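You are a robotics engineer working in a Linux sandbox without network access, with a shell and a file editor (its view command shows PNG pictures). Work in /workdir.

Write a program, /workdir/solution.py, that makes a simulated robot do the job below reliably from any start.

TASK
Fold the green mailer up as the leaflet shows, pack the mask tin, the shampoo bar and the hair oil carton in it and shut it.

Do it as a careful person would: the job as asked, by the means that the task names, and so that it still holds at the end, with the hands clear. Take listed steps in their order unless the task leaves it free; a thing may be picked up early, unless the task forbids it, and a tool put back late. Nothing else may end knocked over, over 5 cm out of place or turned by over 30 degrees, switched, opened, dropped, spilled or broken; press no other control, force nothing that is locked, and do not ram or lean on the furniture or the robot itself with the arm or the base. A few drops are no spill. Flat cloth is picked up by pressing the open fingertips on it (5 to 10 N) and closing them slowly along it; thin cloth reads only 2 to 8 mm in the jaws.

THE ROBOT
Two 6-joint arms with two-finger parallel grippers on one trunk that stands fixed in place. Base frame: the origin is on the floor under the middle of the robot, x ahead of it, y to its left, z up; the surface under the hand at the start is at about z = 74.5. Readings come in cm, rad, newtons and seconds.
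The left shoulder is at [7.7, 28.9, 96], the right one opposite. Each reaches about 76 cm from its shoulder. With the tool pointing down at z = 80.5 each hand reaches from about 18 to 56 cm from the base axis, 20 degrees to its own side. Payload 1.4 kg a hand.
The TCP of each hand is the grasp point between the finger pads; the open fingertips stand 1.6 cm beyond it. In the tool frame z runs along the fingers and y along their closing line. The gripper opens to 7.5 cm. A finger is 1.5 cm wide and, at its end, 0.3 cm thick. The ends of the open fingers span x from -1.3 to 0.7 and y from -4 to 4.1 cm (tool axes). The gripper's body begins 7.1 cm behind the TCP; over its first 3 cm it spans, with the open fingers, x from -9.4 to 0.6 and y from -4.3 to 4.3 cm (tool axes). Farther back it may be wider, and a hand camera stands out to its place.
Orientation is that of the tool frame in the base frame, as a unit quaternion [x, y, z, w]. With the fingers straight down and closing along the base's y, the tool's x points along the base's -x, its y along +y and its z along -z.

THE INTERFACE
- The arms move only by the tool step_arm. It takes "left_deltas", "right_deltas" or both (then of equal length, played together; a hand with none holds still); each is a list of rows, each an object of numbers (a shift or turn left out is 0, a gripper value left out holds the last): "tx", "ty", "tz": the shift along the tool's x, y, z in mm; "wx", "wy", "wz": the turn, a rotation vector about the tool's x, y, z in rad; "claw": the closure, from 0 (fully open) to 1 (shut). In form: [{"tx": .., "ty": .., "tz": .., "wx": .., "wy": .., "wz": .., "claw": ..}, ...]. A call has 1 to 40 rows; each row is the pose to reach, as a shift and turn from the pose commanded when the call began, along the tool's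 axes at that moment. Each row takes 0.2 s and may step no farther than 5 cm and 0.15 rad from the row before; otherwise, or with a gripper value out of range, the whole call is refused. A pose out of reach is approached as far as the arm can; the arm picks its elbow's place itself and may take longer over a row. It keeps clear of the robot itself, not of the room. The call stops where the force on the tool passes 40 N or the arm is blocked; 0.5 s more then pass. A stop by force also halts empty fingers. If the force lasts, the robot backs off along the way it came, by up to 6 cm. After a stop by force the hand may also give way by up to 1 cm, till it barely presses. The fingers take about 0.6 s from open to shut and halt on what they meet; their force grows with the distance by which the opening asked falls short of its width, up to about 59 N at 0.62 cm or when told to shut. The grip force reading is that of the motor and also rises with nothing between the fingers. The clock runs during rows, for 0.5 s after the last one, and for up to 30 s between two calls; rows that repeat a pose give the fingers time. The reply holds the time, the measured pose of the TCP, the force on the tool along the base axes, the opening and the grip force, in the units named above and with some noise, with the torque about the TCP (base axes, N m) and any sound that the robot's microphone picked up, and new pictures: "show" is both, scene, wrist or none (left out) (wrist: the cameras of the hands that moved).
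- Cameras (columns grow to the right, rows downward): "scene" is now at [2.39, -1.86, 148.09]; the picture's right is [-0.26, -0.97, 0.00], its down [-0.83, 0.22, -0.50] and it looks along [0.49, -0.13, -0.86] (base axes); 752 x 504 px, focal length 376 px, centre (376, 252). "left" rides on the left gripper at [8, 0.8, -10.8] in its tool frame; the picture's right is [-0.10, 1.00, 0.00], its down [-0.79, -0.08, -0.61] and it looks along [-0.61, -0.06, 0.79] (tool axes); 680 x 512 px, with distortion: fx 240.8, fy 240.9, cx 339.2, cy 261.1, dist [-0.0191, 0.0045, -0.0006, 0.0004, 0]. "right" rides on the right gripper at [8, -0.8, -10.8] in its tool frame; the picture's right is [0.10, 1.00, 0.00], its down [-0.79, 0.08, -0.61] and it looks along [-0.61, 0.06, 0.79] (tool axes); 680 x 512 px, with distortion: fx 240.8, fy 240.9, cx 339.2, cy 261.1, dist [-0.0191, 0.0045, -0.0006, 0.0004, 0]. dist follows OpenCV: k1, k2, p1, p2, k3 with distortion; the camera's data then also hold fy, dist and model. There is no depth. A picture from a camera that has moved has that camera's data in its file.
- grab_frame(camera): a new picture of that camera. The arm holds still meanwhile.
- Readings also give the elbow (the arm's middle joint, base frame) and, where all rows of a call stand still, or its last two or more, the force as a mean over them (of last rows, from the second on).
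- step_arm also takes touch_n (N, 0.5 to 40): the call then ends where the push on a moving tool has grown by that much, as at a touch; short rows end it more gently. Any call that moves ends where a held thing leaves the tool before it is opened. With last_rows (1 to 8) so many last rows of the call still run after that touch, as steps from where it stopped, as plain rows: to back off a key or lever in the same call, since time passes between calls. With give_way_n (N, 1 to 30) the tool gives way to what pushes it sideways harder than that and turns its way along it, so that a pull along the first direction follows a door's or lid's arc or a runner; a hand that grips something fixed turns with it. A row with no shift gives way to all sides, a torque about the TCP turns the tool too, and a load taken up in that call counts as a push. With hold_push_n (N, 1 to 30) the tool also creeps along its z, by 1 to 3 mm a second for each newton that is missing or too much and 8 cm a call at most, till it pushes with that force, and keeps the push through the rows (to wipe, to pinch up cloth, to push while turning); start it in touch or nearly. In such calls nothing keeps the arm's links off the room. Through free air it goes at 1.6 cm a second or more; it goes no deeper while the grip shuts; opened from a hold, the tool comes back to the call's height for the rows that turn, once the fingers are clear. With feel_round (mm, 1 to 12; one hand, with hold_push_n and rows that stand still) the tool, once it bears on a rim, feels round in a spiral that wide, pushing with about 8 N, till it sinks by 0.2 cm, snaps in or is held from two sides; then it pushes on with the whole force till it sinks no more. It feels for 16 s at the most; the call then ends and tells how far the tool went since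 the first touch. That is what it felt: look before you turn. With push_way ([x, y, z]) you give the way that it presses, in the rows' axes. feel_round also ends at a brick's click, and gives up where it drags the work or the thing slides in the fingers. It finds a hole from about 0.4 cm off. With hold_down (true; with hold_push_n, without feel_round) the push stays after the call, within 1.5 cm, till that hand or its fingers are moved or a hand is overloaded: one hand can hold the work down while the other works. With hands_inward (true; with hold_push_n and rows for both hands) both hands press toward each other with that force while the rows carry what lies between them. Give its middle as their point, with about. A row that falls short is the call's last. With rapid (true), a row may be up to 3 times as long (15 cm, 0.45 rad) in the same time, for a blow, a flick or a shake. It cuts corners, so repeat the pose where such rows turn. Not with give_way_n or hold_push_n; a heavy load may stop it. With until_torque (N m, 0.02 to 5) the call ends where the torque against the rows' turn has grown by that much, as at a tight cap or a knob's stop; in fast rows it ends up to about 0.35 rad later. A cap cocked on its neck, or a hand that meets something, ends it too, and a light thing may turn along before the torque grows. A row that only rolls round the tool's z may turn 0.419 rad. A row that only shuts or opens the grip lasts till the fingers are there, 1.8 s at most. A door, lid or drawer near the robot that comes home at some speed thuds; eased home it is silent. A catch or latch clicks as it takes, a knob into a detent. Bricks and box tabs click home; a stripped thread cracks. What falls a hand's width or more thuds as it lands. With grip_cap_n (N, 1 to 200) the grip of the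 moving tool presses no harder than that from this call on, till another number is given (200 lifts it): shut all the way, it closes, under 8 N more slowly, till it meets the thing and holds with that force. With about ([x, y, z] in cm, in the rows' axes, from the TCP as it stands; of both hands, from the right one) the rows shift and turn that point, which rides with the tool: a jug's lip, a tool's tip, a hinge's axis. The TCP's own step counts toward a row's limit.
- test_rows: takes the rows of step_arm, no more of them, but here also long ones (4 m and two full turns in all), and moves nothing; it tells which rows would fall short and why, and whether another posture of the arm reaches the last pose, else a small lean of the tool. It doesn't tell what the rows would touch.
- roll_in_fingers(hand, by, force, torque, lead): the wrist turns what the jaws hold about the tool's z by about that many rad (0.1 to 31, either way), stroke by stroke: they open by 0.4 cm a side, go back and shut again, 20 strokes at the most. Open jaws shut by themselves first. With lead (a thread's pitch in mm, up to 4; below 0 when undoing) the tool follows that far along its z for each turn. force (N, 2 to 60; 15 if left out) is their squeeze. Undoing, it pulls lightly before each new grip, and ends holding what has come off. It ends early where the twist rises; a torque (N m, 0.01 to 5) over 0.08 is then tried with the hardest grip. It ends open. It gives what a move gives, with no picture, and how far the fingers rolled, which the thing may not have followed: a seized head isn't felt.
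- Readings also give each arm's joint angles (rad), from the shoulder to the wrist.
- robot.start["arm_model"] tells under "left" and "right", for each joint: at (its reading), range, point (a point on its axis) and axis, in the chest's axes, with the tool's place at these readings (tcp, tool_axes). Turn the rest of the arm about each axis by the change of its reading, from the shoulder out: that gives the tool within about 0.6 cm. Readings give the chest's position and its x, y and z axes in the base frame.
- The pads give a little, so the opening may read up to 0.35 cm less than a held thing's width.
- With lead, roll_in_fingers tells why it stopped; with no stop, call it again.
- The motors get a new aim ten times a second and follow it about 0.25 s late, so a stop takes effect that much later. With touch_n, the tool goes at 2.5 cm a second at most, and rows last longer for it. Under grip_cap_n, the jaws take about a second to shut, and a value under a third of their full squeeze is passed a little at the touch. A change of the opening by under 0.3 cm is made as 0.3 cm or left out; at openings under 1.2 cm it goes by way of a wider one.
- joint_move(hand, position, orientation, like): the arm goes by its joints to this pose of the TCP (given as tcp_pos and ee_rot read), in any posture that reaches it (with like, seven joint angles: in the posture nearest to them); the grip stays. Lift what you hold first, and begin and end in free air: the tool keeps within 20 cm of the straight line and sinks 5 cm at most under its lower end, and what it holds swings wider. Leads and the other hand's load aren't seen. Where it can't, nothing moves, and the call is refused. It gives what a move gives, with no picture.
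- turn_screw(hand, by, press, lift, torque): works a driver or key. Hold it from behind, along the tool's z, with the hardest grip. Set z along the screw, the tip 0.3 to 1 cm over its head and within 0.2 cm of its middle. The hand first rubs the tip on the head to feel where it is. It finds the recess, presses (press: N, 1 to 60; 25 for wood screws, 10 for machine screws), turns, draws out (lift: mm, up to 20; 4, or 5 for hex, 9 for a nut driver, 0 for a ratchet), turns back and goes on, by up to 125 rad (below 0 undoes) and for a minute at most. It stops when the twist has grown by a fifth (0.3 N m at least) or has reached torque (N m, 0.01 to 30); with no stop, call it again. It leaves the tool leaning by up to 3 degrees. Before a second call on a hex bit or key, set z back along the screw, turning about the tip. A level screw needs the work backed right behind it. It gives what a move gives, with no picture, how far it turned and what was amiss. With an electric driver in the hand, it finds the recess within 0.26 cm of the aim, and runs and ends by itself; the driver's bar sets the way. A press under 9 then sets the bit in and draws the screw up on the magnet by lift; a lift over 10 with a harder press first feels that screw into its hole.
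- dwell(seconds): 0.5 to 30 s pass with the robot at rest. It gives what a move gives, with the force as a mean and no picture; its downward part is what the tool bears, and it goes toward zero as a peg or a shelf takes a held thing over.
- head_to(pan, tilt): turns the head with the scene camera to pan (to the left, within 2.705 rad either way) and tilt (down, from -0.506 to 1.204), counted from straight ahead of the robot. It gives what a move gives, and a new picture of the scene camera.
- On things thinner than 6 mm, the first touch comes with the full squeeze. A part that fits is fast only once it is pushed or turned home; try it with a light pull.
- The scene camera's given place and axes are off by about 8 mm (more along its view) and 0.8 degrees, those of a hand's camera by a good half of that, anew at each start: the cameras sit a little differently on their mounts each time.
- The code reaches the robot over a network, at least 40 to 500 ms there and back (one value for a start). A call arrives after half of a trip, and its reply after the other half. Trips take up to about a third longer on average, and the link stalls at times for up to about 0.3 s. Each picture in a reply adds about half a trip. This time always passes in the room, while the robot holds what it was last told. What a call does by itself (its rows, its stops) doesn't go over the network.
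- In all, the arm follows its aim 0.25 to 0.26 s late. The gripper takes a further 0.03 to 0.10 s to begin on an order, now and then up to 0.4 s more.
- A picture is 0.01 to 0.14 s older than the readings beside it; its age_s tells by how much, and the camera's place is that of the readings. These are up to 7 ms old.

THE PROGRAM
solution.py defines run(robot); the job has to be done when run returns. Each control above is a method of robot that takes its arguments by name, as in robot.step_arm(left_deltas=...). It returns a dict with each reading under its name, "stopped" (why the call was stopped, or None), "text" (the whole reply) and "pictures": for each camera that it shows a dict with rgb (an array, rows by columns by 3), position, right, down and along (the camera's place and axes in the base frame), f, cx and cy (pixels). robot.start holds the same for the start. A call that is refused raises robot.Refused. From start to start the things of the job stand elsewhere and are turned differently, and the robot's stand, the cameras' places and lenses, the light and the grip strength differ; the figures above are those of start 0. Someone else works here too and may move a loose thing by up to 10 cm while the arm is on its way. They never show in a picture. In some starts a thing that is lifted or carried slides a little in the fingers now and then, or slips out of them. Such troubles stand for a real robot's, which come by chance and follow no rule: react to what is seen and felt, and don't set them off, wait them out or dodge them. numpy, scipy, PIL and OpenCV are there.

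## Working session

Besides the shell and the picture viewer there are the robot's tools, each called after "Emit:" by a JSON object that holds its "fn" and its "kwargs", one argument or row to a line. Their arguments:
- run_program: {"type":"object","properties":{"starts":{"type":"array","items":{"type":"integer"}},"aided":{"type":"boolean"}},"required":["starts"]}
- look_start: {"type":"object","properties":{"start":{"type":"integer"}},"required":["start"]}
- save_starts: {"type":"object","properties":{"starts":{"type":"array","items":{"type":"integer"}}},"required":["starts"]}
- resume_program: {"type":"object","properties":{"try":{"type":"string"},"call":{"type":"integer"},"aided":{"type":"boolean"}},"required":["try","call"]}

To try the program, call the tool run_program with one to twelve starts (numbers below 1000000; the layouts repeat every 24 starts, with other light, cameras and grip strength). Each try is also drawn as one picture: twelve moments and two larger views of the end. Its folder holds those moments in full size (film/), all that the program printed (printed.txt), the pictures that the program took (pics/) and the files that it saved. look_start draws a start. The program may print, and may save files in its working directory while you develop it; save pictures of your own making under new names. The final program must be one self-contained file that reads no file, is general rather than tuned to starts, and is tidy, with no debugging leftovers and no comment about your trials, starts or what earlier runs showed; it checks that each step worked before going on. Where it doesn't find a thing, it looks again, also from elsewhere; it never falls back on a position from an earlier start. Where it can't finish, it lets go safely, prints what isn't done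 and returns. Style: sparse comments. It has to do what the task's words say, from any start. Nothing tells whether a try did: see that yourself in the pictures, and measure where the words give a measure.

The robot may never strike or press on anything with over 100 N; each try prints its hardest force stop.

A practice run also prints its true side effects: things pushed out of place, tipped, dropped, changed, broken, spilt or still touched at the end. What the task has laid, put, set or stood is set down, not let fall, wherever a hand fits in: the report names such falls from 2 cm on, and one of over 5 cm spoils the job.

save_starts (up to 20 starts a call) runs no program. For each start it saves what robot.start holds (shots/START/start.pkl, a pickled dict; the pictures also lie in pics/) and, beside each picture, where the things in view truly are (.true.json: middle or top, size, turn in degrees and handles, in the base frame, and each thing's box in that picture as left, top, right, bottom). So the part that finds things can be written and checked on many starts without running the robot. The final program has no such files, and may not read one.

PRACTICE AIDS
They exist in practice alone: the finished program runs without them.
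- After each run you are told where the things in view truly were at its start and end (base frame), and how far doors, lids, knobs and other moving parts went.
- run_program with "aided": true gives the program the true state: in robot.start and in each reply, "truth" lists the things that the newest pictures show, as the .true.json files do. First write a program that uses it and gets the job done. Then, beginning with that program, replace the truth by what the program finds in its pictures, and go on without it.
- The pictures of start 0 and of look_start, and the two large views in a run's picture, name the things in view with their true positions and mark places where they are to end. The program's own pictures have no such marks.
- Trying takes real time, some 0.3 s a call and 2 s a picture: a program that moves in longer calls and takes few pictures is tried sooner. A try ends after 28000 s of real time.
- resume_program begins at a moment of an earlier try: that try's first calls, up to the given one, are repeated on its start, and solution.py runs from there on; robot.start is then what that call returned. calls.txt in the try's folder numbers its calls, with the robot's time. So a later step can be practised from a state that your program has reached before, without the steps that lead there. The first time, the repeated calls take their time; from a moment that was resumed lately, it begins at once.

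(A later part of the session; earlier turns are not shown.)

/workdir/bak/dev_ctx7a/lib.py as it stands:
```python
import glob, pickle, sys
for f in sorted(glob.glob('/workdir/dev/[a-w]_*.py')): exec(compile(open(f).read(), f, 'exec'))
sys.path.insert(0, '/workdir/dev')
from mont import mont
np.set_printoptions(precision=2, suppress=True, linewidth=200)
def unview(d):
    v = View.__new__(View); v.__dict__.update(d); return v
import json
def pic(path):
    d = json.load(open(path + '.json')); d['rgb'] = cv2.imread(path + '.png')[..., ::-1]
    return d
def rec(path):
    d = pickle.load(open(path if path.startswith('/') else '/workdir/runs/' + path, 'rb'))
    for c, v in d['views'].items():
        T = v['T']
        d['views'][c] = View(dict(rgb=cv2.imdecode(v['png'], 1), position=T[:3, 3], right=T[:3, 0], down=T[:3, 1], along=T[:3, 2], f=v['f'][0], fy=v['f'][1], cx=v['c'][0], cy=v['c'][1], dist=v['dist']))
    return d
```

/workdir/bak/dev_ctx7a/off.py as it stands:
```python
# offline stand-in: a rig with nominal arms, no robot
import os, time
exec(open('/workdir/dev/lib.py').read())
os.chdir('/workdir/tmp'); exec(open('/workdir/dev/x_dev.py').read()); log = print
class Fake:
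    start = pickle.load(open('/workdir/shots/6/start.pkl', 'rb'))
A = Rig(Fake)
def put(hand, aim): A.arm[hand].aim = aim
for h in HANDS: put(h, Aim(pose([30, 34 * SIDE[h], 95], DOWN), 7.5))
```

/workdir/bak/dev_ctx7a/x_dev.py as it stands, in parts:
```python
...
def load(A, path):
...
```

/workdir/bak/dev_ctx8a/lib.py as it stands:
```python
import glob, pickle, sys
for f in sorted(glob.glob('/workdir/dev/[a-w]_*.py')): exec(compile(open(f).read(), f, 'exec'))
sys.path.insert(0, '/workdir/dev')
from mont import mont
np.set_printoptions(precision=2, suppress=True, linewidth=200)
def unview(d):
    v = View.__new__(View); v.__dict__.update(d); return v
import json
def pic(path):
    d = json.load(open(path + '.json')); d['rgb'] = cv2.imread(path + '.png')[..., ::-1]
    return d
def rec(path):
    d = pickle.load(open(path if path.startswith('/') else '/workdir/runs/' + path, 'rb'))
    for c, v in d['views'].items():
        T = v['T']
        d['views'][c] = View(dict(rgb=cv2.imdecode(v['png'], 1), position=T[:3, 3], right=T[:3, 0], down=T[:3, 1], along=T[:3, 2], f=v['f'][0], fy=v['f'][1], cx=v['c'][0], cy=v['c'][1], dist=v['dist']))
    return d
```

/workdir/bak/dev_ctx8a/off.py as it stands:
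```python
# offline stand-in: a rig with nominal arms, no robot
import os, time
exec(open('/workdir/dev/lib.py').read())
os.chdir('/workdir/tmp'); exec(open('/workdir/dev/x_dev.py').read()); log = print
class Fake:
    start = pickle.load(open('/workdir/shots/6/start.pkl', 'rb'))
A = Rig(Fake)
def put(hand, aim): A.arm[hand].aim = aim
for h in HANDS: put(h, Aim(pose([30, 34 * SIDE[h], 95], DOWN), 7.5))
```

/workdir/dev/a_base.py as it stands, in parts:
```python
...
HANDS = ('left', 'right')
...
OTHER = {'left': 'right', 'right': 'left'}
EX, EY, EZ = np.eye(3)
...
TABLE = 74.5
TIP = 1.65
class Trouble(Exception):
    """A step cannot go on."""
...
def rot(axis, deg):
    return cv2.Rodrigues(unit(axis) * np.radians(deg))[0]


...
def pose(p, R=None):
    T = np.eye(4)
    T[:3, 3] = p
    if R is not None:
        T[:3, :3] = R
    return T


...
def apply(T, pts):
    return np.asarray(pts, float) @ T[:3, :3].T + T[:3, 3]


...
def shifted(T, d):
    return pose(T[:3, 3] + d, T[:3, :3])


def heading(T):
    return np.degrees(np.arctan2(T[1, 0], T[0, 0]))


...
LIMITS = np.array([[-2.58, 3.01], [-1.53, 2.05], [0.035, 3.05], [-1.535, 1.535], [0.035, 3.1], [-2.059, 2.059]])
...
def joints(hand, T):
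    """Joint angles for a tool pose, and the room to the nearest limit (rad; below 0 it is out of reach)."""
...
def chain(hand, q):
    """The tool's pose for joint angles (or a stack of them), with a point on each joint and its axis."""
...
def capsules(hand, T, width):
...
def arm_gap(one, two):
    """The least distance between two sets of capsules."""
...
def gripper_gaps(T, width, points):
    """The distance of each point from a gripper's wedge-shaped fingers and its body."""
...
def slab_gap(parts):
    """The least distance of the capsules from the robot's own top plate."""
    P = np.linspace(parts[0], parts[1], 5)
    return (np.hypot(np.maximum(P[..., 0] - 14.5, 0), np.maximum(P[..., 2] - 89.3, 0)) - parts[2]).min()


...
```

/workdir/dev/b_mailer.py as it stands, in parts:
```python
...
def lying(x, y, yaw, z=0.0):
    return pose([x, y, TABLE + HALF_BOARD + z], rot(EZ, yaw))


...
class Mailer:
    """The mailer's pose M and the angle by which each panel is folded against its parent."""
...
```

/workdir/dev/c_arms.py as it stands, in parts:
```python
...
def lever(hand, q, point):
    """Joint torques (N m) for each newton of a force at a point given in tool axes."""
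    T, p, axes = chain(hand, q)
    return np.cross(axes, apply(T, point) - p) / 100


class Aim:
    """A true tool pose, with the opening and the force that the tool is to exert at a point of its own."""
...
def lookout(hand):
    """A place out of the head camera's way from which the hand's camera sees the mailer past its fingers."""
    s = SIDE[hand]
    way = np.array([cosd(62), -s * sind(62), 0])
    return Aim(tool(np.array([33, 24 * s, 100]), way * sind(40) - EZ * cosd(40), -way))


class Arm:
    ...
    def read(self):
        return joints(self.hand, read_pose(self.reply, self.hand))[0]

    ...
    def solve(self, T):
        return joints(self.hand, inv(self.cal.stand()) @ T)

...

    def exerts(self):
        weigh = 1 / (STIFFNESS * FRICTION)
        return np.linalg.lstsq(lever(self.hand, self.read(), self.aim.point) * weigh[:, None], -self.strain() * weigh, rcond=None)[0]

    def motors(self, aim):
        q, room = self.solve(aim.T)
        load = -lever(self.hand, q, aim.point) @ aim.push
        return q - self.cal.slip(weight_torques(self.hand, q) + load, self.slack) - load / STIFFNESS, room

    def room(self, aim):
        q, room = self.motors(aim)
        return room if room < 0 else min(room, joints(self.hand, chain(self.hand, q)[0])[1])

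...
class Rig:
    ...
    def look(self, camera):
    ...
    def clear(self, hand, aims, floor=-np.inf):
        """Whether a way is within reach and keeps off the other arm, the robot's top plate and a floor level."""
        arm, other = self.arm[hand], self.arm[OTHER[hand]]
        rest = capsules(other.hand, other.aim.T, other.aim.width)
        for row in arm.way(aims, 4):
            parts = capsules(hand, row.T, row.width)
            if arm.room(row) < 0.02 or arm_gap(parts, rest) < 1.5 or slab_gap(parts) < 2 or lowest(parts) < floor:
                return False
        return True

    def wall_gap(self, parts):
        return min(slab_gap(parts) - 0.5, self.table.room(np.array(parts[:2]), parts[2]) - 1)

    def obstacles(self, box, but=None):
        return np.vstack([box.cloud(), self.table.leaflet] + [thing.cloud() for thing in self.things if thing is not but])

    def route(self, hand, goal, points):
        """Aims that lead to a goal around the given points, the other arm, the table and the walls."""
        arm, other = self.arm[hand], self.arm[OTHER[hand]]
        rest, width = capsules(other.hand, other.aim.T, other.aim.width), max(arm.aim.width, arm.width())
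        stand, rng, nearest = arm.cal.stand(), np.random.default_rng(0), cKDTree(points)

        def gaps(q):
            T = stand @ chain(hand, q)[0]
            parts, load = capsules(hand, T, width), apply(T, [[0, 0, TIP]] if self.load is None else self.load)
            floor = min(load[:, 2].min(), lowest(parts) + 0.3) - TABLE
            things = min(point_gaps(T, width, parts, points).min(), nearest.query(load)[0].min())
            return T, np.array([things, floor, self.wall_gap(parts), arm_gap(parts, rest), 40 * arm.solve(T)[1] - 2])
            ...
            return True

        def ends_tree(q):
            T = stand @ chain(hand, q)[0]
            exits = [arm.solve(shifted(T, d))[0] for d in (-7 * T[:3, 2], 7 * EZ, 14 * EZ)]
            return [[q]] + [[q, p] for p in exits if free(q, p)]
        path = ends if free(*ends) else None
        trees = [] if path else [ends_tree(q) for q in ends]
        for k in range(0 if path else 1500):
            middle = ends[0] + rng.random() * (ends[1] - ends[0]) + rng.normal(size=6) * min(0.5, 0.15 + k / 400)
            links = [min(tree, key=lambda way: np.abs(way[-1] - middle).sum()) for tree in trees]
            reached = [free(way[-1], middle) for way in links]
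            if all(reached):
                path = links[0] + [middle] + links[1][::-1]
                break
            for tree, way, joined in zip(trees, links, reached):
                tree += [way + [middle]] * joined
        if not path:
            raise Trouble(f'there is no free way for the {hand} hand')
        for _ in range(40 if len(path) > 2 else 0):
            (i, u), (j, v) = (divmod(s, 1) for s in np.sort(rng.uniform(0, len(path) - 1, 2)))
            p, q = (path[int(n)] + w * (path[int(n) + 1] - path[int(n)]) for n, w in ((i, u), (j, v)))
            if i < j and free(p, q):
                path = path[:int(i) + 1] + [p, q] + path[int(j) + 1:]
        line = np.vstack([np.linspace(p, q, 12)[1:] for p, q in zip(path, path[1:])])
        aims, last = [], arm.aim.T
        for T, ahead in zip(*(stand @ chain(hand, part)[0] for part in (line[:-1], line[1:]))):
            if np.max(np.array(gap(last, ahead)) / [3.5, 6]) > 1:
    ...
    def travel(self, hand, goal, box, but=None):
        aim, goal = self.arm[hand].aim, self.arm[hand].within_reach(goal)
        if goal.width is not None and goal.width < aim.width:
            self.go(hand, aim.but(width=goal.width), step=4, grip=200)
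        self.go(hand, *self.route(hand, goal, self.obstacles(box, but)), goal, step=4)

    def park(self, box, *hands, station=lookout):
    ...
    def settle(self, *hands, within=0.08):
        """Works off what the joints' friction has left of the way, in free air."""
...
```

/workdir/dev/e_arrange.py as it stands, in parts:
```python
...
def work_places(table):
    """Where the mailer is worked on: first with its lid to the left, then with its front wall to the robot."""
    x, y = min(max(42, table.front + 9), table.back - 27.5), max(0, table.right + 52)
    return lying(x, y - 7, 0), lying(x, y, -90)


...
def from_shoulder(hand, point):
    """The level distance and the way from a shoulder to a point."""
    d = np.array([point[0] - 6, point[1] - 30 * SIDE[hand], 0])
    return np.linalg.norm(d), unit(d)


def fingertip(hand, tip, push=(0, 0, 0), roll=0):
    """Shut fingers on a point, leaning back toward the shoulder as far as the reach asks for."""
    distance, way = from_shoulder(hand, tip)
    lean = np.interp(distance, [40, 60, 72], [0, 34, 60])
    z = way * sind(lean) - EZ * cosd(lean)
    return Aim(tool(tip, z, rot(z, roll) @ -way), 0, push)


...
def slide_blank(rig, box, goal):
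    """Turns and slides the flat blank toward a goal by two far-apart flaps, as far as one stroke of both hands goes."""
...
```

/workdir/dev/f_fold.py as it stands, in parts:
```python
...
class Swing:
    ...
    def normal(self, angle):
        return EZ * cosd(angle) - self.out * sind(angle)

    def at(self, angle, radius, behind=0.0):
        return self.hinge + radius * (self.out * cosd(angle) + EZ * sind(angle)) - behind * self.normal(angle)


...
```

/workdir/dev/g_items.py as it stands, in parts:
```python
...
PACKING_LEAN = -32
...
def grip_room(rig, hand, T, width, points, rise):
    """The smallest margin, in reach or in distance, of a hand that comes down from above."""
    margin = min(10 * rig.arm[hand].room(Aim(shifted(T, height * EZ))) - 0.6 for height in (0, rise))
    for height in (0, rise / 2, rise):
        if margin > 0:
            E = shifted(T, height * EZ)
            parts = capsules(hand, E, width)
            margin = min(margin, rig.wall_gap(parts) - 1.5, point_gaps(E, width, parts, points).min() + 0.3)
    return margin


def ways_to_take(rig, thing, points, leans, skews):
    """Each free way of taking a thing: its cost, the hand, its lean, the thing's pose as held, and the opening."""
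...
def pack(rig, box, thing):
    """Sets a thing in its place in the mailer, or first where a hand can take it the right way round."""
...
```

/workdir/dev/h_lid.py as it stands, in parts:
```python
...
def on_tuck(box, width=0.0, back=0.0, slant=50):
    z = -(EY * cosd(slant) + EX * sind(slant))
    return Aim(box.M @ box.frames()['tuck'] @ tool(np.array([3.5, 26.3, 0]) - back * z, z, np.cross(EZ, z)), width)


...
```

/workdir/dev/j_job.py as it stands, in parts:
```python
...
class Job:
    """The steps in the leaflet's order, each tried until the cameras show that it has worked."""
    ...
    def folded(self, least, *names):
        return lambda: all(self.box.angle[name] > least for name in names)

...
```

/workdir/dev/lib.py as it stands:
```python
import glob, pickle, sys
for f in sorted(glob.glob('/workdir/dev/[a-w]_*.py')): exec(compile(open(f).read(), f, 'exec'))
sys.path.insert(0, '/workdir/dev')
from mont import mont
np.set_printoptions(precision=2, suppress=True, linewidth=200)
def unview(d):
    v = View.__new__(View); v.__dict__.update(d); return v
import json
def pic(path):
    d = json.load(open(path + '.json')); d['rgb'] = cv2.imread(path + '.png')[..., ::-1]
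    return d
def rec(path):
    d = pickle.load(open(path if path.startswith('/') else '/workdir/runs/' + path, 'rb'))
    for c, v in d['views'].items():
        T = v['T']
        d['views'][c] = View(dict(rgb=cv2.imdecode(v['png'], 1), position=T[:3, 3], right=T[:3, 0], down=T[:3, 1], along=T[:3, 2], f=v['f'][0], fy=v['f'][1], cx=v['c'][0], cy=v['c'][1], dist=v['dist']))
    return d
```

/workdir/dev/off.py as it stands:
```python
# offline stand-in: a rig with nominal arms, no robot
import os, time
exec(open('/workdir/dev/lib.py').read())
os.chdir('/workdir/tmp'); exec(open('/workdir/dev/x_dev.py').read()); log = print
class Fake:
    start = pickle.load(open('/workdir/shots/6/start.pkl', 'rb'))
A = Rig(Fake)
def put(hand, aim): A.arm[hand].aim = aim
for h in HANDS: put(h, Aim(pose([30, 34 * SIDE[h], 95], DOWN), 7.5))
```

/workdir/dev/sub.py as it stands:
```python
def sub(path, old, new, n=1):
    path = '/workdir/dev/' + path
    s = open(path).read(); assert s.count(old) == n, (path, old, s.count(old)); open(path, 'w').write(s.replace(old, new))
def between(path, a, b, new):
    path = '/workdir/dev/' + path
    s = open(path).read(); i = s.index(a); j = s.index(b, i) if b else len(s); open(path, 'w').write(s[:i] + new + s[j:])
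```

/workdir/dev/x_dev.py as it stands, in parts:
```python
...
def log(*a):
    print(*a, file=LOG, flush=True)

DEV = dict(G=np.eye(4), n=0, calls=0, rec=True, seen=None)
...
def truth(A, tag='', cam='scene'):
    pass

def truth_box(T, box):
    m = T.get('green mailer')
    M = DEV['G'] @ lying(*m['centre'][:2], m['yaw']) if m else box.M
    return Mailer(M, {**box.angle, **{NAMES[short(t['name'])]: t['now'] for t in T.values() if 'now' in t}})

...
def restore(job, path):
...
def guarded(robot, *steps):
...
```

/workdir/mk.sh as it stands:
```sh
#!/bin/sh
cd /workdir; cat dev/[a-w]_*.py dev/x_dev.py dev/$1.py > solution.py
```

```bash
cd /workdir && cat runs/065_start12/log.txt | cut -c1-200; cat > tmp/o1.py <<'EOF'
exec(open('/workdir/dev/off.py').read())
job = Job(Fake); restore(job, '060_start19/cp_97'); rig = job.rig
rig.travel = lambda *a, **k: None
def confirm(*a): pass
def drag(rig, tracks, force, roll=0):
    for k in range(len(tracks['left'])):
        aims = {h: fingertip(h, t[k], -6 * EZ) for h, t in tracks.items()}
        parts = {h: capsules(h, a.T, 0) for h, a in aims.items()}
        for h, a in aims.items():
            q = rig.arm[h].solve(a.T)[0]
            print(k, h, tracks[h][k], 'q', q, 'slab %.1f wall %.1f room %.2f' % (slab_gap(parts[h]), rig.wall_gap(parts[h]), rig.arm[h].room(a)), 'sv', np.linalg.svd(lever(h, q, a.point))[1], 'gap %.1f' % arm_gap(*parts.values()))
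slide_blank(rig, job.box, work_places(rig.table)[0])
EOF
python3 tmp/o1.py
```

```text
== lift 471.6
   flick r err [-0.1 -0.3 -0.5] F [ 0. 14.  1.] w 1.62 
   raise r err [0.1 1.9 1.1] F [-0.  0. -0.] w 2.5 
      obs20 q0.97 [42.4 -6.9] -3
   cp 240
== lift 524.0
   flick r err [-0.2 -0.3 -0.6] F [ 0. 14.  1.] w 1.62 
   raise r err [0.3 2.1 1.2] F [-0. -0. -0.] w 2.5 
      obs21 q0.97 [42.4 -6.9] -3 FW=3
   cp 259
== lift 581.3
   flick r err [-0.2 -0.3 -0.3] F [ 0. 14. -0.] w 1.62 
   raise r err [-0.   0.1  0.3] F [0. 4. 1.] w 2.63 
      obs22 q0.90 [42.4 -7. ] -3 FW=44
   cp 278
FINISHED 639.0
0 left [59.07 15.72 74.8 ] q [0.28 1.17 0.92 0.62 1.57 0.  ] slab 21.4 wall 20.9 room 0.24 sv [0.75 0.6  0.23] gap 23.4
0 right [ 49.22 -18.3   74.8 ] q [ 0.23  0.97  1.27  0.76  1.56 -0.02] slab 22.6 wall 22.1 room 0.62 sv [0.65 0.49 0.27] gap 23.4
1 left [55.95 16.66 74.8 ] q [0.28 1.12 1.   0.68 1.57 0.  ] slab 21.9 wall 21.4 room 0.32 sv [0.72 0.57 0.25] gap 23.8
1 right [ 51.54 -18.48  74.8 ] q [ 0.21  0.99  1.23  0.72  1.56 -0.02] slab 22.4 wall 21.9 room 0.57 sv [0.67 0.52 0.26] gap 23.8
2 left [52.63 17.22 74.8 ] q [0.29 1.08 1.08 0.75 1.57 0.  ] slab 22.2 wall 21.7 room 0.39 sv [0.69 0.54 0.26] gap 23.8
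2 right [ 53.78 -18.17  74.8 ] q [ 0.2   1.02  1.19  0.67  1.56 -0.02] slab 22.2 wall 21.7 room 0.52 sv [0.69 0.54 0.26] gap 23.8
3 left [49.18 17.38 74.8 ] q [0.31 1.04 1.15 0.82 1.57 0.  ] slab 22.5 wall 22.0 room 0.47 sv [0.65 0.51 0.27] gap 23.4
3 right [ 55.85 -17.4   74.8 ] q [ 0.21  1.04  1.15  0.62  1.56 -0.02] slab 21.9 wall 21.4 room 0.47 sv [0.71 0.56 0.25] gap 23.4
4 left [45.65 17.12 74.8 ] q [0.33 1.01 1.21 0.88 1.57 0.  ] slab 21.0 wall 20.5 room 0.55 sv [0.62 0.48 0.28] gap 22.1
4 right [ 57.68 -16.19  74.8 ] q [ 0.22  1.07  1.11  0.57  1.56 -0.01] slab 21.6 wall 21.1 room 0.43 sv [0.73 0.58 0.24] gap 22.1
5 left [42.13 16.42 74.8 ] q [ 0.38  0.94  1.35  0.86  1.57 -0.  ] slab 18.2 wall 17.7 room 0.68 sv [0.6  0.45 0.28] gap 20.1
5 right [ 59.22 -14.6   74.8 ] q [ 0.24  1.1   1.07  0.53  1.56 -0.01] slab 21.3 wall 20.8 room 0.38 sv [0.75 0.59 0.23] gap 20.1
6 left [38.66 15.3  74.8 ] q [ 0.44  0.84  1.54  0.77  1.57 -0.01] slab 15.0 wall 14.5 room 0.77 sv [0.6  0.43 0.27] gap 17.6
6 right [ 60.4  -12.66  74.8 ] q [ 0.27  1.13  1.03  0.49  1.56 -0.01] slab 20.9 wall 20.4 room 0.34 sv [0.77 0.61 0.23] gap 17.6
7 left [35.33 13.77 74.8 ] q [ 0.51  0.77  1.68  0.7   1.57 -0.01] slab 12.0 wall 11.5 room 0.84 sv [0.59 0.41 0.26] gap 14.4
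7 right [ 61.17 -10.44  74.8 ] q [ 0.3   1.15  0.99  0.46  1.55 -0.01] slab 20.4 wall 19.9 room 0.31 sv [0.78 0.62 0.22] gap 14.4
8 left [32.19 11.86 74.8 ] q [ 0.61  0.72  1.78  0.65  1.56 -0.02] slab 9.4 wall 8.9 room 0.88 sv [0.59 0.39 0.25] gap 11.6
8 right [61.5  -8.01 74.8 ] q [ 0.34  1.17  0.96  0.43  1.55 -0.01] slab 20.0 wall 19.5 room 0.28 sv [0.79 0.63 0.21] gap 11.6
```

```bash
cd /workdir
grep -h "flick" runs/059_start*/log.txt runs/060_start{0,2,5,15,16,19,20}/log.txt | cut -c1-80; for s in 0 2 5 15 16 20; do echo "-- $s"; grep -E "^   [0-9]+ [lr] err|heard|roll a side|WT=|TROUBLE|STOP" runs/060_start$s/log.txt | cut -c1-130 | head -24; done
```

```text
   flick r err [-0.2 -0.2 -0.1] F [ 0. 14. -1.] w 1.62 
   flick r err [-0.7  6.9  0.5] F [1. 3. 3.] w 1.5 
   flick r err [-0.3  0.   0.1] F [ 1. 14. -2.] w 1.62 
   flick r err [-0.3  0.1  0.4] F [-0. 14. -3.] w 1.58 
   flick r err [-0.4  7.   1.1] F [1. 2. 2.] w 1.5 
   flick r err [-0.2  0.1  0.3] F [ 0. 14. -1.] w 1.61 
   flick r err [-0.5 -0.2 -0.1] F [ 0. 14. -1.] w 1.6 
   flick r err [-0.   7.8  1.5] F [1. 1. 1.] w 1.49 
   flick r err [-0.3  7.5  1.3] F [1. 1. 2.] w 1.49 
   flick r err [-0.8 -0.4 -0.1] F [ 1. 15. -2.] w 1.61 
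   flick r err [-0.1  4.   0.4] F [-0.  7.  2.] w 1.5 
-- 0
== roll a side wall in 646.0
      obs19 q0.93 [41.9 -0.3] -91 RBE=92 LBE=80/90 LOW=90 LWT=10 LIW=12
EXTRA 749.0 heard click, click
   12 l err [0.2 0.1 0.3] F [ -1.  -1. -13.] w 1.29 
      obs20 q0.96 [42.1 -0.7] -92 LBE=90 LWT=90 LIW=90
== roll a side wall in 763.9
      obs22 q0.86 [42.3 -0.6] -92 ROW=91 RWT=13 RIW=10
EXTRA 814.1 heard click, click
   12 r err [-0.1 -0.1  0.1] F [ -1.   2. -13.] w 1.25 
      obs23 q0.93 [42.5 -0.3] -91 RWT=90/87 RIW=90
-- 2
== roll a side wall in 667.9
      obs24 q0.90 [41.6  0.1] -91 RFE=89 LBE=79/90 LOW=90 LWT=12 LIW=12
EXTRA 765.4 heard click, click
   12 l err [-0.2 -0.3 -0. ] F [  1.   2. -14.] w 1.31 
      obs25 q0.96 [42.1 -0. ] -94 RFE=85 LBE=90 LWT=90 LIW=90
== roll a side wall in 779.5
      obs27 q0.90 [42.1 -0.1] -94 RFE=83/90 ROW=91 RWT=13 RIW=11
EXTRA 825.3 heard click, click
   12 r err [-0.1 -0.2  0.1] F [ -1.   1. -14.] w 1.27 
      obs28 q0.92 [42.5  0.2] -93 RFE=90 RWT=90 RIW=90
STOP 1142.8 stopped in row 22 (left hand): the held thing left the tool; the commanded pose is now the measured one
-- 5
== roll a side wall in 706.4
      obs28 q0.82 [42.   1.2] -88 RFE=100/91 LBE=80/90 LOW=90 LWT=11 LIW=14
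EXTRA 809.5 heard click, click
   12 l err [-0.3 -0.1  0.2] F [  1.   2. -16.] w 1.31 
      obs29 q0.96 [42.7  1.1] -92 RFE=89 RBE=89 LBE=90 LWT=90 LIW=90
== roll a side wall in 823.5
      obs31 q0.81 [42.8  1.3] -91 ROW=90 RWT=13 RIW=10
   12 r err [-0.2  0.1  0.4] F [  0.   1. -13.] w 1.29 
   16 r err [-0.2  0.1  0.4] F [  0.  -0. -18.] w 1.27 
   20 r err [-0.4  0.2  0.5] F [  1.   0. -22.] w 1.27 
EXTRA 884.1 heard click, click
   22 r err [-0.3  0.1  0.2] F [  1.  -0. -23.] w 1.27 
      obs32 q0.95 [43.   1.2] -90 RWT=90 RIW=90
-- 15
== roll a side wall in 656.4
      obs23 q0.88 [44.6  3.3] -89 RFE=95/91 RBE=96/91 LBE=78/90 LOW=90 LWT=15/12 LIW=6/10
EXTRA 763.1 heard click, click
   12 l err [-0.3 -0.1  0.1] F [  1.   2. -15.] w 1.3 
      obs24 q0.96 [45.2  3.3] -93 RFE=87 RBE=87 LBE=90 LWT=90 LIW=90
== roll a side wall in 777.3
      obs26 q0.89 [45.3  3.4] -92 RFE=82/90 ROW=90 RWT=12 RIW=14/11
   12 r err [-0.2 -0.2  0.3] F [ -1.   2. -15.] w 1.35 
   16 r err [-0.1 -0.1  0.3] F [ -1.   2. -19.] w 1.24 
EXTRA 831.6 heard click, click
   20 r err [-0.1 -0.2  0.1] F [ -0.   1. -21.] w 1.27 
      obs27 q0.95 [45.7  3.5] -91 RFE=90 RBE=90 RWT=90 RIW=90
STOP 970.5 stopped in row 6 (left hand): the held thing left the tool; the commanded pose is now the measured one
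TROUBLE stopped in row 6 (left hand): the held thing left the tool; the commanded pose is now the measured one
STOP 1082.5 stopped in row 21 (right hand): the held thing left the tool; the commanded pose is now the measured one
-- 16
== roll a side wall in 792.7
      obs24 q0.93 [42.   3.3] -87 RFE=97/91 RBE=90 LOW=90 LWT=10 LIW=10
EXTRA 906.4 heard click, click
   12 l err [-0.1 -0.1  0.1] F [  1.   2. -15.] w 1.32 
      obs25 q0.96 [42.5  3.5] -90 RFE=90 LFE=90 LBE=90 LWT=90 LIW=90
== roll a side wall in 922.3
      obs27 q0.93 [42.5  3.5] -89 ROW=90 RWT=13 RIW=12
EXTRA 978.6 heard click, click
   12 r err [ 0.1 -0.   0.1] F [ -0.   1. -12.] w 1.29 
      obs28 q0.94 [42.9  3.7] -88 RWT=90 RIW=90
STOP 1010.0 out of reach
TROUBLE out of reach
STOP 1011.8 out of reach
-- 20
== roll a side wall in 763.9
      obs26 q0.92 [41.9 -0.3] -88 FW=89 RFE=90 RBE=89 LBE=81/90 LOW=91 LWT=12 LIW=11
EXTRA 859.2 heard click, click
   12 l err [-0.  -0.2  0.2] F [  1.   3. -16.] w 1.3 
      obs27 q0.97 [42.4 -0.1] -91 RFE=86 LFE=90 LBE=90 LWT=90 LIW=90
== roll a side wall in 874.2
      obs29 q0.83 [42.6 -0.1] -90 RFE=107/90 ROW=91 RWT=11 RIW=10 RLW=7/0
EXTRA 926.5 heard click, click
   12 r err [-0.3 -0.3  0. ] F [  1.   1. -12.] w 1.25 
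      obs30 q0.95 [42.8  0.1] -89 RFE=90 RWT=90/83 RIW=90/96 RLW=0
      obs33 q0.93 [42.8  0.2] -89 RWT=90/83 RIW=90/96
      obs36 q0.95 [42.8  0.1] -89 RWT=90/83 RIW=90/96
      obs39 q0.94 [42.8  0.2] -89 RWT=90/83 RIW=90/96
      obs40 q0.92 [42.5 -0.1] -89 RWT=90/83 RIW=90/96
STOP 1158.3 stopped in row 21 (right hand): the held thing left the tool; the commanded pose is now the measured one
      obs41 q0.94 [42.3  0.2] -89 RWT=90/83 RIW=90/96 RLW=88
      obs42 q0.91 [41.9  0.1] -89 RWT=90/83 RIW=90/96 RLW=92
      obs43 q0.92 [41.6 -0.1] -89 BW=91 RWT=90/83 RIW=90/96 RLW=89 LLW=93
      obs44 q0.90 [41.5 -0.1] -89 RWT=90/83 RIW=90/96
TROUBLE a place is out of the right arm's reach
      obs45 q0.90 [41.3 -0. ] -89 RWT=90/83 RIW=90/96
      obs46 q0.92 [41.3  0.1] -89 RWT=90/83 RIW=90/96
      obs47 q0.87 [41.2 -0.1] -89 RWT=90/83 RIW=90/96
TROUBLE a place is out of the right arm's reach
```

```bash
cd /workdir && cat > tmp/o2.py <<'EOF'
exec(open('/workdir/dev/off.py').read())
import glob
def show(path):
    job = Job(Fake); restore(job, path); rig = job.rig; box = job.box
    def grip(a, width=0.0, back=0.0, slant=50):
        return on_tuck(box.folded({'tuck': a, 'lid': box.angle['lid'] - np.interp(a, [30, 100], [6, 20]) * min(a / 30, 1)}), width, back, slant)
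    print(path, box.M[:2, 3], heading(box.M), rig.arm['right'].cal.x[:6], rig.arm['right'].cal.frame[:3, 3])
    for tag, aim in [('pre', grip(0, 3.5, 6.5))] + [(a, grip(a)) for a in (0, 30, 60, 80, 104)] + [('rel', on_tuck(box.folded({'tuck': 64, 'lid': -4}), 3.5, b)) for b in (0, 7)]:
        print(tag, rig.arm['right'].motors(aim)[0], round(rig.arm['right'].room(aim), 3), aim.T[:3, 3])
show('060_start20/cp_509')
print(LIMITS.T)
EOF
python3 tmp/o2.py; grep -B2 -A12 "pack the mask tin" runs/060_start16/log.txt | head -8 | cut -c1-200; ls runs/060_start16/cp* runs/060_start20/cp* | tr '\n' ' '
```

```text
060_start20/cp_509 [41.63 -0.09] -89.32258435605662 [-0.84  0.89  0.15  2.57 -1.15  2.98] [0.66 0.19 0.  ]
pre [ 0.26  0.47  1.25  1.07  0.75 -1.26] 0.417 [ 46.9   -9.77 100.53]
0 [ 0.38  0.5   1.38  0.79  0.78 -1.11] 0.693 [46.93 -4.79 96.36]
30 [ 0.43  0.22  1.9   0.19  0.95 -1.15] 0.894 [46.27 -4.8  95.9 ]
60 [ 0.5   0.13  2.3  -0.44  1.11 -1.27] 0.742 [45.93 -4.8  94.62]
80 [ 0.53  0.24  2.49 -0.93  1.19 -1.39] 0.558 [46.   -4.8  93.41]
104 [ 0.55  0.6   2.55 -1.59  1.24 -1.57] -0.001 [46.34 -4.79 91.69]
rel [ 0.55  0.13  2.51 -0.79  1.2  -1.34] 0.535 [44.01 -4.82 94.07]
rel [ 0.44 -0.18  2.69 -0.63  1.09 -1.39] 0.357 [ 40.15 -10.23  96.27]
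[[-2.58 -1.53  0.04 -1.53  0.04 -2.06]
 [ 3.01  2.05  3.05  1.53  3.1   2.06]]
      obs28 q0.94 [42.9  3.7] -88 RWT=90 RIW=90
   cp 366
== pack the mask tin 994.0
EXTRA 1010.0 left hand out of reach, approached as far as the arm can row 18 (row 18: the arm would meet the other arm; short by 0.7 cm and 0.0 rad)
STOP 1010.0 out of reach
TROUBLE out of reach
EXTRA 1011.8 left hand out of reach, approached as far as the arm can row 1 (row 1: the arm would meet the other arm; short by 0.3 cm and 0.0 rad)
STOP 1011.8 out of reach
runs/060_start16/cp_121.pkl runs/060_start16/cp_134.pkl runs/060_start16/cp_145.pkl runs/060_start16/cp_160.pkl runs/060_start16/cp_175.pkl runs/060_start16/cp_189.pkl runs/060_start16/cp_207.pkl runs/060_start16/cp_218.pkl runs/060_start16/cp_230.pkl runs/060_start16/cp_241.pkl runs/060_start16/cp_265.pkl runs/060_start16/cp_290.pkl runs/060_start16/cp_338.pkl runs/060_start16/cp_366.pkl runs/060_start16/cp_68.pkl runs/060_start16/cp_95.pkl runs/060_start20/cp_122.pkl runs/060_start20/cp_136.pkl runs/060_start20/cp_148.pkl runs/060_start20/cp_160.pkl runs/060_start20/cp_171.pkl runs/060_start20/cp_186.pkl runs/060_start20/cp_200.pkl runs/060_start20/cp_218.pkl runs/060_start20/cp_229.pkl runs/060_start20/cp_244.pkl runs/060_start20/cp_255.pkl runs/060_start20/cp_279.pkl runs/060_start20/cp_304.pkl runs/060_start20/cp_351.pkl runs/060_start20/cp_379.pkl runs/060_start20/cp_405.pkl runs/060_start20/cp_431.pkl runs/060_start20/cp_465.pkl runs/060_start20/cp_487.pkl runs/060_start20/cp_509.pkl runs/060_start20/cp_532.pkl runs/060_start20/cp_68.pkl runs/060_start20/cp_94.pkl 
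```

```bash
cd /workdir && cat dev/recs.py && python3 - <<'EOF'
exec(open('dev/sub.py').read())
sub('c_arms.py', "        return room if room < 0 else min(room, joints(self.hand, chain(self.hand, q)[0])[1])", "        return min(room, joints(self.hand, chain(self.hand, q)[0])[1])")
EOF
cat > tmp/o2.py <<'EOF'
exec(open('/workdir/dev/off.py').read())
job = Job(Fake); restore(job, '060_start20/cp_532'); rig = job.rig; box = job.box
for x in (39.5, 42, 45, 47):
  for yaw in (-95, -90, -85):
    b = Mailer(lying(x, 0, yaw), box.angle)
    def grip(a, width=0.0, back=0.0, slant=50, lean=20):
        return on_tuck(b.folded({'tuck': a, 'lid': -np.interp(a, [30, 100], [6, lean]) * min(a / 30, 1)}), width, back, slant)
    print(x, yaw, [[round(rig.arm['right'].room(grip(104, slant=s, lean=l)), 2) for s in (40, 50, 56, 62)] for l in (20, 26)])
r = pickle.load(open('/workdir/runs/060_start20/rec_048.pkl', 'rb'))
for h, (T, w) in r['arms'].items(): rig.arm[h].aim = Aim(T, w); rig.arm[h].reply = {**rig.arm[h].reply, h + '_width': w}
b = truth_box(r['truth'], box)
for h in HANDS: print(h, rig.arm[h].aim.T[:3, 3], rig.arm[h].solve(rig.arm[h].aim.T), gaps(rig, h, rig.arm[h].aim, b))
EOF
python3 tmp/o2.py
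```

```text
exec(open('/workdir/dev/lib.py').read())
def short(n): return ''.join(w[0] for w in n.split()[2:]).upper() if n != 'green mailer lid' else 'lid'
NAMES = dict(FW='front', BW='back', lid='lid', TF='tuck')
for c, s in (('L', -1), ('R', 1)):
    NAMES.update({c + 'OW': ('outer', s), c + 'WT': ('top', s), c + 'IW': ('inner', s), c + 'FE': ('front ear', s), c + 'BE': ('back ear', s), c + 'LW': ('wing', s)})
SHORT = {v: k for k, v in NAMES.items()}
def true_box(d):
    T, prior = d['truth'], Mailer(*d['prior']); m = T.get('green mailer')
    M = d['G'] @ lying(*m['centre'][:2], m['yaw']) if m else prior.M
    return Mailer(M, {**prior.angle, **{NAMES[short(t['name'])]: t['now'] for t in T.values() if 'now' in t}})
def crop(view, box, size=420, img=None, draw=None):
    uv = view.project(box.cloud()); lo, hi = np.clip(uv.min(0) - 12, 0, 750), np.clip(uv.max(0) + 12, 0, [view.rgb.shape[1], view.rgb.shape[0]])
    k = size / max((hi - lo).max(), 50); A = np.array([[k, 0, -k * lo[0]], [0, k, -k * lo[1]]])
    im = cv2.warpAffine(np.ascontiguousarray(view.rgb[..., ::-1]) if img is None else img, A, (size, size), flags=cv2.INTER_CUBIC)
    for pts, col in draw or []:
        for p in (pts @ A[:, :2].T + A[:, 2]): cv2.circle(im, tuple(np.int32(np.clip(p, -9, 999) * 4)), 4, col, -1, shift=2)
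    return im
39.5 -95 [[np.float64(-0.05), np.float64(-0.1), np.float64(-0.12), np.float64(-0.12)], [np.float64(0.17), np.float64(0.1), np.float64(0.07), np.float64(0.05)]]
39.5 -90 [[np.float64(-0.05), np.float64(-0.08), np.float64(-0.09), np.float64(-0.08)], [np.float64(0.17), np.float64(0.12), np.float64(0.1), np.float64(0.09)]]
39.5 -85 [[np.float64(-0.04), np.float64(-0.06), np.float64(-0.05), np.float64(-0.04)], [np.float64(0.18), np.float64(0.15), np.float64(0.14), np.float64(0.14)]]
42 -95 [[np.float64(0.01), np.float64(-0.04), np.float64(-0.05), np.float64(-0.05)], [np.float64(0.22), np.float64(0.15), np.float64(0.13), np.float64(0.11)]]
42 -90 [[np.float64(0.01), np.float64(-0.02), np.float64(-0.02), np.float64(-0.01)], [np.float64(0.22), np.float64(0.18), np.float64(0.16), np.float64(0.16)]]
42 -85 [[np.float64(0.02), np.float64(0.01), np.float64(0.01), np.float64(0.03)], [np.float64(0.23), np.float64(0.21), np.float64(0.2), np.float64(0.21)]]
45 -95 [[np.float64(0.07), np.float64(0.04), np.float64(0.03), np.float64(0.03)], [np.float64(0.27), np.float64(0.22), np.float64(0.2), np.float64(0.19)]]
45 -90 [[np.float64(0.08), np.float64(0.06), np.float64(0.06), np.float64(0.07)], [np.float64(0.28), np.float64(0.25), np.float64(0.24), np.float64(0.23)]]
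45 -85 [[np.float64(0.09), np.float64(0.09), np.float64(0.1), np.float64(0.11)], [np.float64(0.3), np.float64(0.28), np.float64(0.28), np.float64(0.29)]]
47 -95 [[np.float64(0.12), np.float64(0.09), np.float64(0.08), np.float64(0.09)], [np.float64(0.31), np.float64(0.27), np.float64(0.25), np.float64(0.24)]]
47 -90 [[np.float64(0.13), np.float64(0.11), np.float64(0.11), np.float64(0.12)], [np.float64(0.32), np.float64(0.29), np.float64(0.29), np.float64(0.29)]]
47 -85 [[np.float64(0.14), np.float64(0.14), np.float64(0.15), np.float64(0.17)], [np.float64(0.34), np.float64(0.33), np.float64(0.33), np.float64(0.34)]]
left [34.72 10.01 83.24] (array([ 0.47,  0.24,  2.25,  0.27,  1.02, -0.97]), np.float64(0.7981348727788959)) room 0.80 slab 15.2 low 7.1 arm 11.5 | front=0.5 top-=0.6 outer-=0.7
right [43.23 -7.48 95.33] (array([ 0.48,  0.3 ,  2.72, -1.35,  1.13, -1.41]), np.float64(0.18177494036213182)) room 0.13 slab 7.9 low 17.0 arm 11.5 | tuck=0.4 lid=2.4 wing+=2.7
```

```bash
cd /workdir && python3 - <<'EOF'
exec(open('dev/sub.py').read())
sub('c_arms.py', '''            middle = ends[0] + rng.random() * (ends[1] - ends[0]) + rng.normal(size=6) * min(0.5, 0.15 + k / 400)
''', '''            middle = ends[0] + rng.random() * (ends[1] - ends[0]) + rng.normal(size=6) * min(0.5, 0.15 + k / 400)
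            if k > 60 and k % 3:
                tree = min(trees, key=len)
                middle = tree[rng.integers(len(tree) // 2, len(tree))][-1] + rng.normal(size=6) * rng.uniform(0.02, 0.15)
''')
sub('h_lid.py', "np.interp(a, [30, 100], [6, 20])", "np.interp(a, [30, 100], [6, 24])")
EOF
cat > tmp/o2.py <<'EOF'
exec(open('/workdir/dev/off.py').read())
job = Job(Fake); restore(job, '060_start20/cp_532'); rig = job.rig; box = job.box
r = pickle.load(open('/workdir/runs/060_start20/rec_048.pkl', 'rb'))
for h, (T, w) in r['arms'].items(): rig.arm[h].aim = Aim(T, w); rig.arm[h].reply = {**rig.arm[h].reply, h + '_width': w}
for tf in (42, 49, 55):
    b = truth_box(r['truth'], box).folded({'tuck': tf})
    t = time.time()
    try:
        way = rig.route('right', lookout('right'), rig.obstacles(b))
        print(tf, len(way), time.time() - t)
        for a in way[:6]: print('   ', a.T[:3, 3], gaps(rig, 'right', a, b))
    except Trouble as e: print(tf, e, time.time() - t)
EOF
python3 tmp/o2.py
```

```text
42 25 6.032666921615601
    [41.02 -6.27 94.39] room 0.17 slab 7.3 low 16.5 arm 11.0 | tuck=1.0 wing+=2.6 lid=3.9
    [40.12 -4.16 95.76] room 0.23 slab 8.0 low 17.7 arm 8.9 | tuck=1.3 wing+=4.8 lid=5.0
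    [39.01 -2.13 97.19] room 0.28 slab 8.7 low 19.1 arm 7.1 | tuck=2.4 lid=6.0 wing+=6.9
    [ 39.77  -0.56 100.11] room 0.42 slab 11.2 low 21.8 arm 7.4 | tuck=2.4 lid=6.0 wing+=7.8
    [ 42.26  -1.82 100.93] room 0.51 slab 13.6 low 23.0 arm 9.5 | tuck=2.4 lid=5.6 wing+=6.2
    [ 43.5   -3.3  100.28] room 0.55 slab 15.2 low 23.0 arm 10.7 | tuck=1.7 lid=4.9 wing+=5.6
49 there is no free way for the right hand 53.00444722175598
55 20 12.973826169967651
    [44.5  -8.04 98.13] room 0.13 slab 9.0 low 19.3 arm 12.1 | tuck=1.5 lid=4.3 wing+=4.7
    [45.8  -8.84 97.61] room 0.28 slab 10.7 low 19.3 arm 12.6 | tuck=1.3 lid=3.8 wing+=4.3
    [46.78 -9.72 96.92] room 0.43 slab 12.2 low 19.2 arm 13.3 | tuck=1.2 lid=3.3 wing+=3.7
    [ 47.52 -10.72  96.35] room 0.49 slab 13.8 low 19.3 arm 14.1 | tuck=1.4 lid=2.9 wing+=3.4
    [ 48.03 -11.83  95.9 ] room 0.53 slab 15.3 low 19.4 arm 15.1 | tuck=2.0 lid=2.7 wing+=3.1
    [ 48.28 -13.01  95.59] room 0.57 slab 16.9 low 19.2 arm 16.1 | lid=2.8 tuck=2.9 wing+=3.0
```

```bash
cd /workdir && python3 - <<'EOF'
exec(open('dev/sub.py').read())
sub('c_arms.py', "range(0 if path else 1500)", "range(0 if path else 700)")
sub('c_arms.py', '''        self.go(hand, *self.route(hand, goal, self.obstacles(box, but)), goal, step=4)
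''', '''        points = self.obstacles(box, but)
        way = self.route(hand, goal, points) or self.route(hand, goal, points[gripper_gaps(aim.T, aim.width, points) > 2.5])
        if not way:
            raise Trouble(f'there is no free way for the {hand} hand')
        self.go(hand, *way, goal, step=4)
''')
sub('c_arms.py', '''        if not path:
            raise Trouble(f'there is no free way for the {hand} hand')
        for _''', '''        if not path:
            return None
        for _''')
sub('c_arms.py', '"""Aims that lead to a goal around the given points, the other arm, the table and the walls."""', '"""Aims that lead to a goal around the given points, the other arm, the table and the walls; or None."""')
EOF
cat > tmp/o2.py <<'EOF'
exec(open('/workdir/dev/off.py').read())
job = Job(Fake); restore(job, '060_start16/cp_366'); rig = job.rig; box = job.box
thing = job.things[0]
print(thing.T[:3, 3], [(w[0].round(1), w[1]) for w in ways_to_take(rig, thing, rig.obstacles(box, thing), (PACKING_LEAN,), (0, 12, -12))])
def go(hand, *aims, step=2.5, grip=None):
    rows = rig.arm[hand].way(list(aims), step)
    for k, a in enumerate(rows): print(k + 1, hand, a.T[:3, 3], rig.arm[hand].solve(a.T)[0], gaps(rig, hand, a, box)[:42])
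    rig.arm[hand].aim = rows[-1]
    if len(rows) > 3: raise SystemExit
rig.go = go
pack(rig, box, thing)
EOF
python3 tmp/o2.py; tail -4 runs/060_start16/calls.txt
```

```text
365 995.3 s grab_frame
366 996.1 s grab_frame
367 1010.0 s step_arm
368 1011.8 s step_armTraceback (most recent call last):
  File "/workdir/tmp/o2.py", line 4, in <module>
    print(thing.T[:3, 3], [(w[0].round(1), w[1]) for w in ways_to_take(rig, thing, rig.obstacles(box, thing), (PACKING_LEAN,), (0, 12, -12))])
                            ^^^^^^^^^^
AttributeError: 'float' object has no attribute 'round'
```

```bash
cd /workdir && sed -i 's/w\[0\].round(1)/round(w[0], 1)/' tmp/o2.py && python3 tmp/o2.py
```

```text
[ 27.  -21.9  74.5] [(-10.9, 'left'), (np.float64(-9.3), 'right')]
1 left [ 34.24  22.3  100.99] [ 0.11 -0.18  1.94  1.02  0.99 -0.95] room 0.51 slab 19.2 low 24.9 arm 37.4 | tu
2 left [ 35.45  19.95 100.62] [ 0.2  -0.11  1.9   0.99  1.02 -0.91] room 0.55 slab 20.4 low 24.5 arm 35.0 | tu
3 left [ 36.45  17.33 100.15] [ 0.28 -0.04  1.85  0.95  1.05 -0.88] room 0.59 slab 21.5 low 24.0 arm 32.4 | tu
4 left [37.19 14.46 99.56] [ 0.37  0.02  1.81  0.91  1.08 -0.85] room 0.62 slab 22.3 low 23.4 arm 29.6 | tu
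5 left [37.62 11.36 98.86] [ 0.46  0.09  1.77  0.88  1.11 -0.81] room 0.66 slab 22.8 low 22.7 arm 26.6 | tu
6 left [37.72  8.08 98.06] [ 0.54  0.16  1.72  0.84  1.13 -0.78] room 0.70 slab 22.5 low 21.8 arm 23.4 | tu
7 left [37.45  4.66 97.14] [ 0.63  0.22  1.68  0.8   1.16 -0.75] room 0.73 slab 21.8 low 20.9 arm 20.2 | tu
8 left [36.77  1.15 96.12] [ 0.72  0.29  1.63  0.77  1.19 -0.72] room 0.77 slab 20.7 low 19.9 arm 17.0 | tu
9 left [35.67 -2.4  94.99] [ 0.81  0.36  1.59  0.73  1.22 -0.68] room 0.81 slab 19.3 low 18.7 arm 14.0 | tu
10 left [34.9  -4.17 94.37] [ 0.85  0.39  1.57  0.71  1.23 -0.66] room 0.83 slab 18.3 low 18.1 arm 12.7 | fr
11 left [34.13 -5.94 93.75] [ 0.89  0.42  1.55  0.69  1.24 -0.65] room 0.84 slab 17.4 low 17.5 arm 11.5 | fr
12 left [33.14 -7.66 93.08] [ 0.94  0.45  1.53  0.67  1.26 -0.63] room 0.86 slab 16.2 low 16.8 arm 9.9 | top
13 left [32.15 -9.39 92.41] [ 0.98  0.49  1.5   0.66  1.27 -0.62] room 0.88 slab 15.0 low 16.1 arm 7.7 | out
14 left [ 30.95 -11.05  91.69] [ 1.02  0.52  1.48  0.63  1.29 -0.6 ] room 0.90 slab 13.6 low 15.4 arm 5.6 | out
15 left [ 29.74 -12.71  90.98] [ 1.07  0.56  1.46  0.62  1.3  -0.58] room 0.88 slab 12.3 low 14.6 arm 3.7 | out
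16 left [ 29.03 -15.32  89.51] [ 1.11  0.64  1.39  0.59  1.32 -0.54] room 0.77 slab 11.0 low 13.2 arm 1.2 | out
17 left [ 28.12 -17.82  87.9 ] [ 1.15  0.72  1.31  0.57  1.33 -0.5 ] room 0.68 slab 9.7 low 11.6 arm -0.2 | fro
18 left [ 26.97 -20.23  86.12] [ 1.19  0.81  1.24  0.54  1.35 -0.46] room 0.58 slab 8.2 low 9.8 arm -0.8 | oute
19 left [ 26.84 -21.33  82.96] [ 1.19  0.92  1.16  0.53  1.35 -0.37] room 0.49 slab 7.7 low 6.7 arm -1.6 | oute
20 left [ 27.   -21.32  82.08] [ 1.19  0.94  1.15  0.54  1.34 -0.34] room 0.47 slab 7.9 low 5.9 arm -1.9 | oute
21 left [ 27.   -21.32  82.08] [ 1.19  0.94  1.15  0.54  1.34 -0.34] room 0.47 slab 5.9 low 5.9 arm -1.9 | oute
```

```bash
cd /workdir && python3 - <<'EOF'
import json, glob, numpy as np
for n in range(24):
    seen = {}
    for f in glob.glob(f'shots/{n}/**/*.true.json', recursive=True):
        d = json.load(open(f))
        for t in (d if isinstance(d, list) else d.get('things', [])):
            if not t['name'].startswith('green'): seen[t['name']] = t
    out = []
    for name, t in seen.items():
        c = np.array(t['centre'][:2]); d = c - [6, 30 * np.sign(c[1])]
        out.append(f"{name.split()[-1]} {np.hypot(*d):.0f}" + (f" skew {(t['yaw'] + 90 - np.degrees(np.arctan2(d[1], d[0])) + 90) % 180 - 90:.0f}" if np.hypot(*d) > 57 else ''))
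    print(n, out)
EOF
python3 - <<'EOF'
exec(open('/workdir/dev/sub.py').read())
sub('g_items.py', '''    margin = min(10 * rig.arm[hand].room(Aim(shifted(T, height * EZ))) - 0.6 for height in (0, rise))
''', '''    margin, other = min(10 * rig.arm[hand].room(Aim(shifted(T, height * EZ))) - 0.6 for height in (0, rise)), rig.arm[OTHER[hand]].parts()
''')
sub('g_items.py', "margin = min(margin, rig.wall_gap(parts) - 1.5, point_gaps", "margin = min(margin, rig.wall_gap(parts) - 1.5, arm_gap(parts, other) - 4, point_gaps")
sub('c_arms.py', '''    def exerts(self):''', '''    def parts(self):
        return capsules(self.hand, self.aim.T, self.aim.width)

    def exerts(self):''')
sub('c_arms.py', '''        arm, other = self.arm[hand], self.arm[OTHER[hand]]
        rest = capsules(other.hand, other.aim.T, other.aim.width)
''', '''        arm, rest = self.arm[hand], self.arm[OTHER[hand]].parts()
''')
sub('c_arms.py', '''        arm, other = self.arm[hand], self.arm[OTHER[hand]]
        rest, width = capsules(other.hand, other.aim.T, other.aim.width), max(arm.aim.width, arm.width())
''', '''        arm, rest = self.arm[hand], self.arm[OTHER[hand]].parts()
        width = max(arm.aim.width, arm.width())
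''')
EOF
ls runs/060_start19/cp_3*; grep -B1 "pack the hair oil carton 890" runs/060_start19/log.txt
```

```text
0 ['tin 36', 'bar 36', 'carton 61 skew 52']
1 ['tin 42', 'bar 29', 'carton 49']
2 ['tin 37', 'bar 49', 'carton 62 skew -12']
3 ['tin 42', 'bar 50', 'carton 35']
4 ['tin 39', 'bar 43', 'carton 57 skew 60']
5 ['tin 31', 'bar 49', 'carton 34']
6 ['tin 47', 'bar 29', 'carton 53']
7 ['tin 36', 'bar 57 skew 1', 'carton 29']
8 ['tin 44', 'bar 50', 'carton 43']
9 ['tin 30', 'bar 40', 'carton 42']
10 ['tin 40', 'bar 40', 'carton 32']
11 ['tin 55', 'bar 26', 'carton 56']
12 ['tin 32', 'bar 27', 'carton 37']
13 ['tin 35', 'bar 51', 'carton 58 skew 25']
14 ['tin 49', 'bar 33', 'carton 43']
15 ['tin 42', 'bar 43', 'carton 64 skew -26']
16 ['tin 21', 'bar 31', 'carton 47']
17 ['tin 28', 'bar 38', 'carton 26']
18 ['tin 39', 'bar 21', 'carton 51']
19 ['tin 59 skew -8', 'bar 30', 'carton 72 skew -80']
20 ['tin 44', 'bar 47', 'carton 31']
21 ['tin 47', 'bar 46', 'carton 52']
22 ['tin 55', 'bar 36', 'carton 50']
23 ['tin 25', 'bar 35', 'carton 44']
runs/060_start19/cp_319.pkl
runs/060_start19/cp_347.pkl
runs/060_start19/cp_373.pkl
runs/060_start19/cp_399.pkl
   cp 399
== pack the hair oil carton 890.8
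```

```bash
cd /workdir && cat > dev/e2.py <<'EOF'


def where(rig, thing, tag):
    rig.robot.truth = {}
    v = rig.look('left'); rig.look('scene')
    t = rig.robot.truth.get(thing.name)
    arm = rig.arm['left']
    log(tag, 'tip', apply(arm.at(), [0, 0, TIP]), 'F', arm.exerts().round(1), 'thing', t and (apply(DEV['G'], t['centre']), t['yaw'], t['tilt']))
    cv2.imwrite(f'v_{tag}.png', v.rgb[..., ::-1])
    if t: thing.T = pose((*apply(DEV['G'], t['centre'])[:2], TABLE), DEV['G'][:3, :3] @ rot(EZ, t['yaw']))

def exp(job):
    restore(job, '060_start19/cp_68')
    rig, box, thing, hand = job.rig, job.box, job.things[2], 'left'
    for trial, (force, roll) in enumerate([(3, 70), (5, 70), (3, 90)]):
        way = from_shoulder(hand, thing.T[:3, 3])[1]
        tip = thing.T[:3, 3] + 0.9 * way + thing.size[2] * EZ
        rig.travel(hand, fingertip(hand, tip + 4 * EZ, roll=roll), box)
        rig.go(hand, fingertip(hand, tip + 0.8 * EZ, roll=roll))
        rig.settle(hand)
        rig.go(hand, fingertip(hand, tip, roll=roll), fingertip(hand, tip, -force * EZ, roll=roll), step=0.7)
        where(rig, thing, f'{trial}_0')
        for d in (1, 2, 4):
            rig.go(hand, fingertip(hand, tip - d * way, -force * EZ - 0.38 * force * way, roll=roll), step=0.5)
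            where(rig, thing, f'{trial}_{d}')
        rig.go(hand, fingertip(hand, tip - d * way, roll=roll), fingertip(hand, tip - d * way + 4 * EZ, roll=roll))
        where(rig, thing, f'{trial}_up')

def run(robot):
    guarded(robot, exp)
EOF
./mk.sh e2
```

```text
(no output)
```

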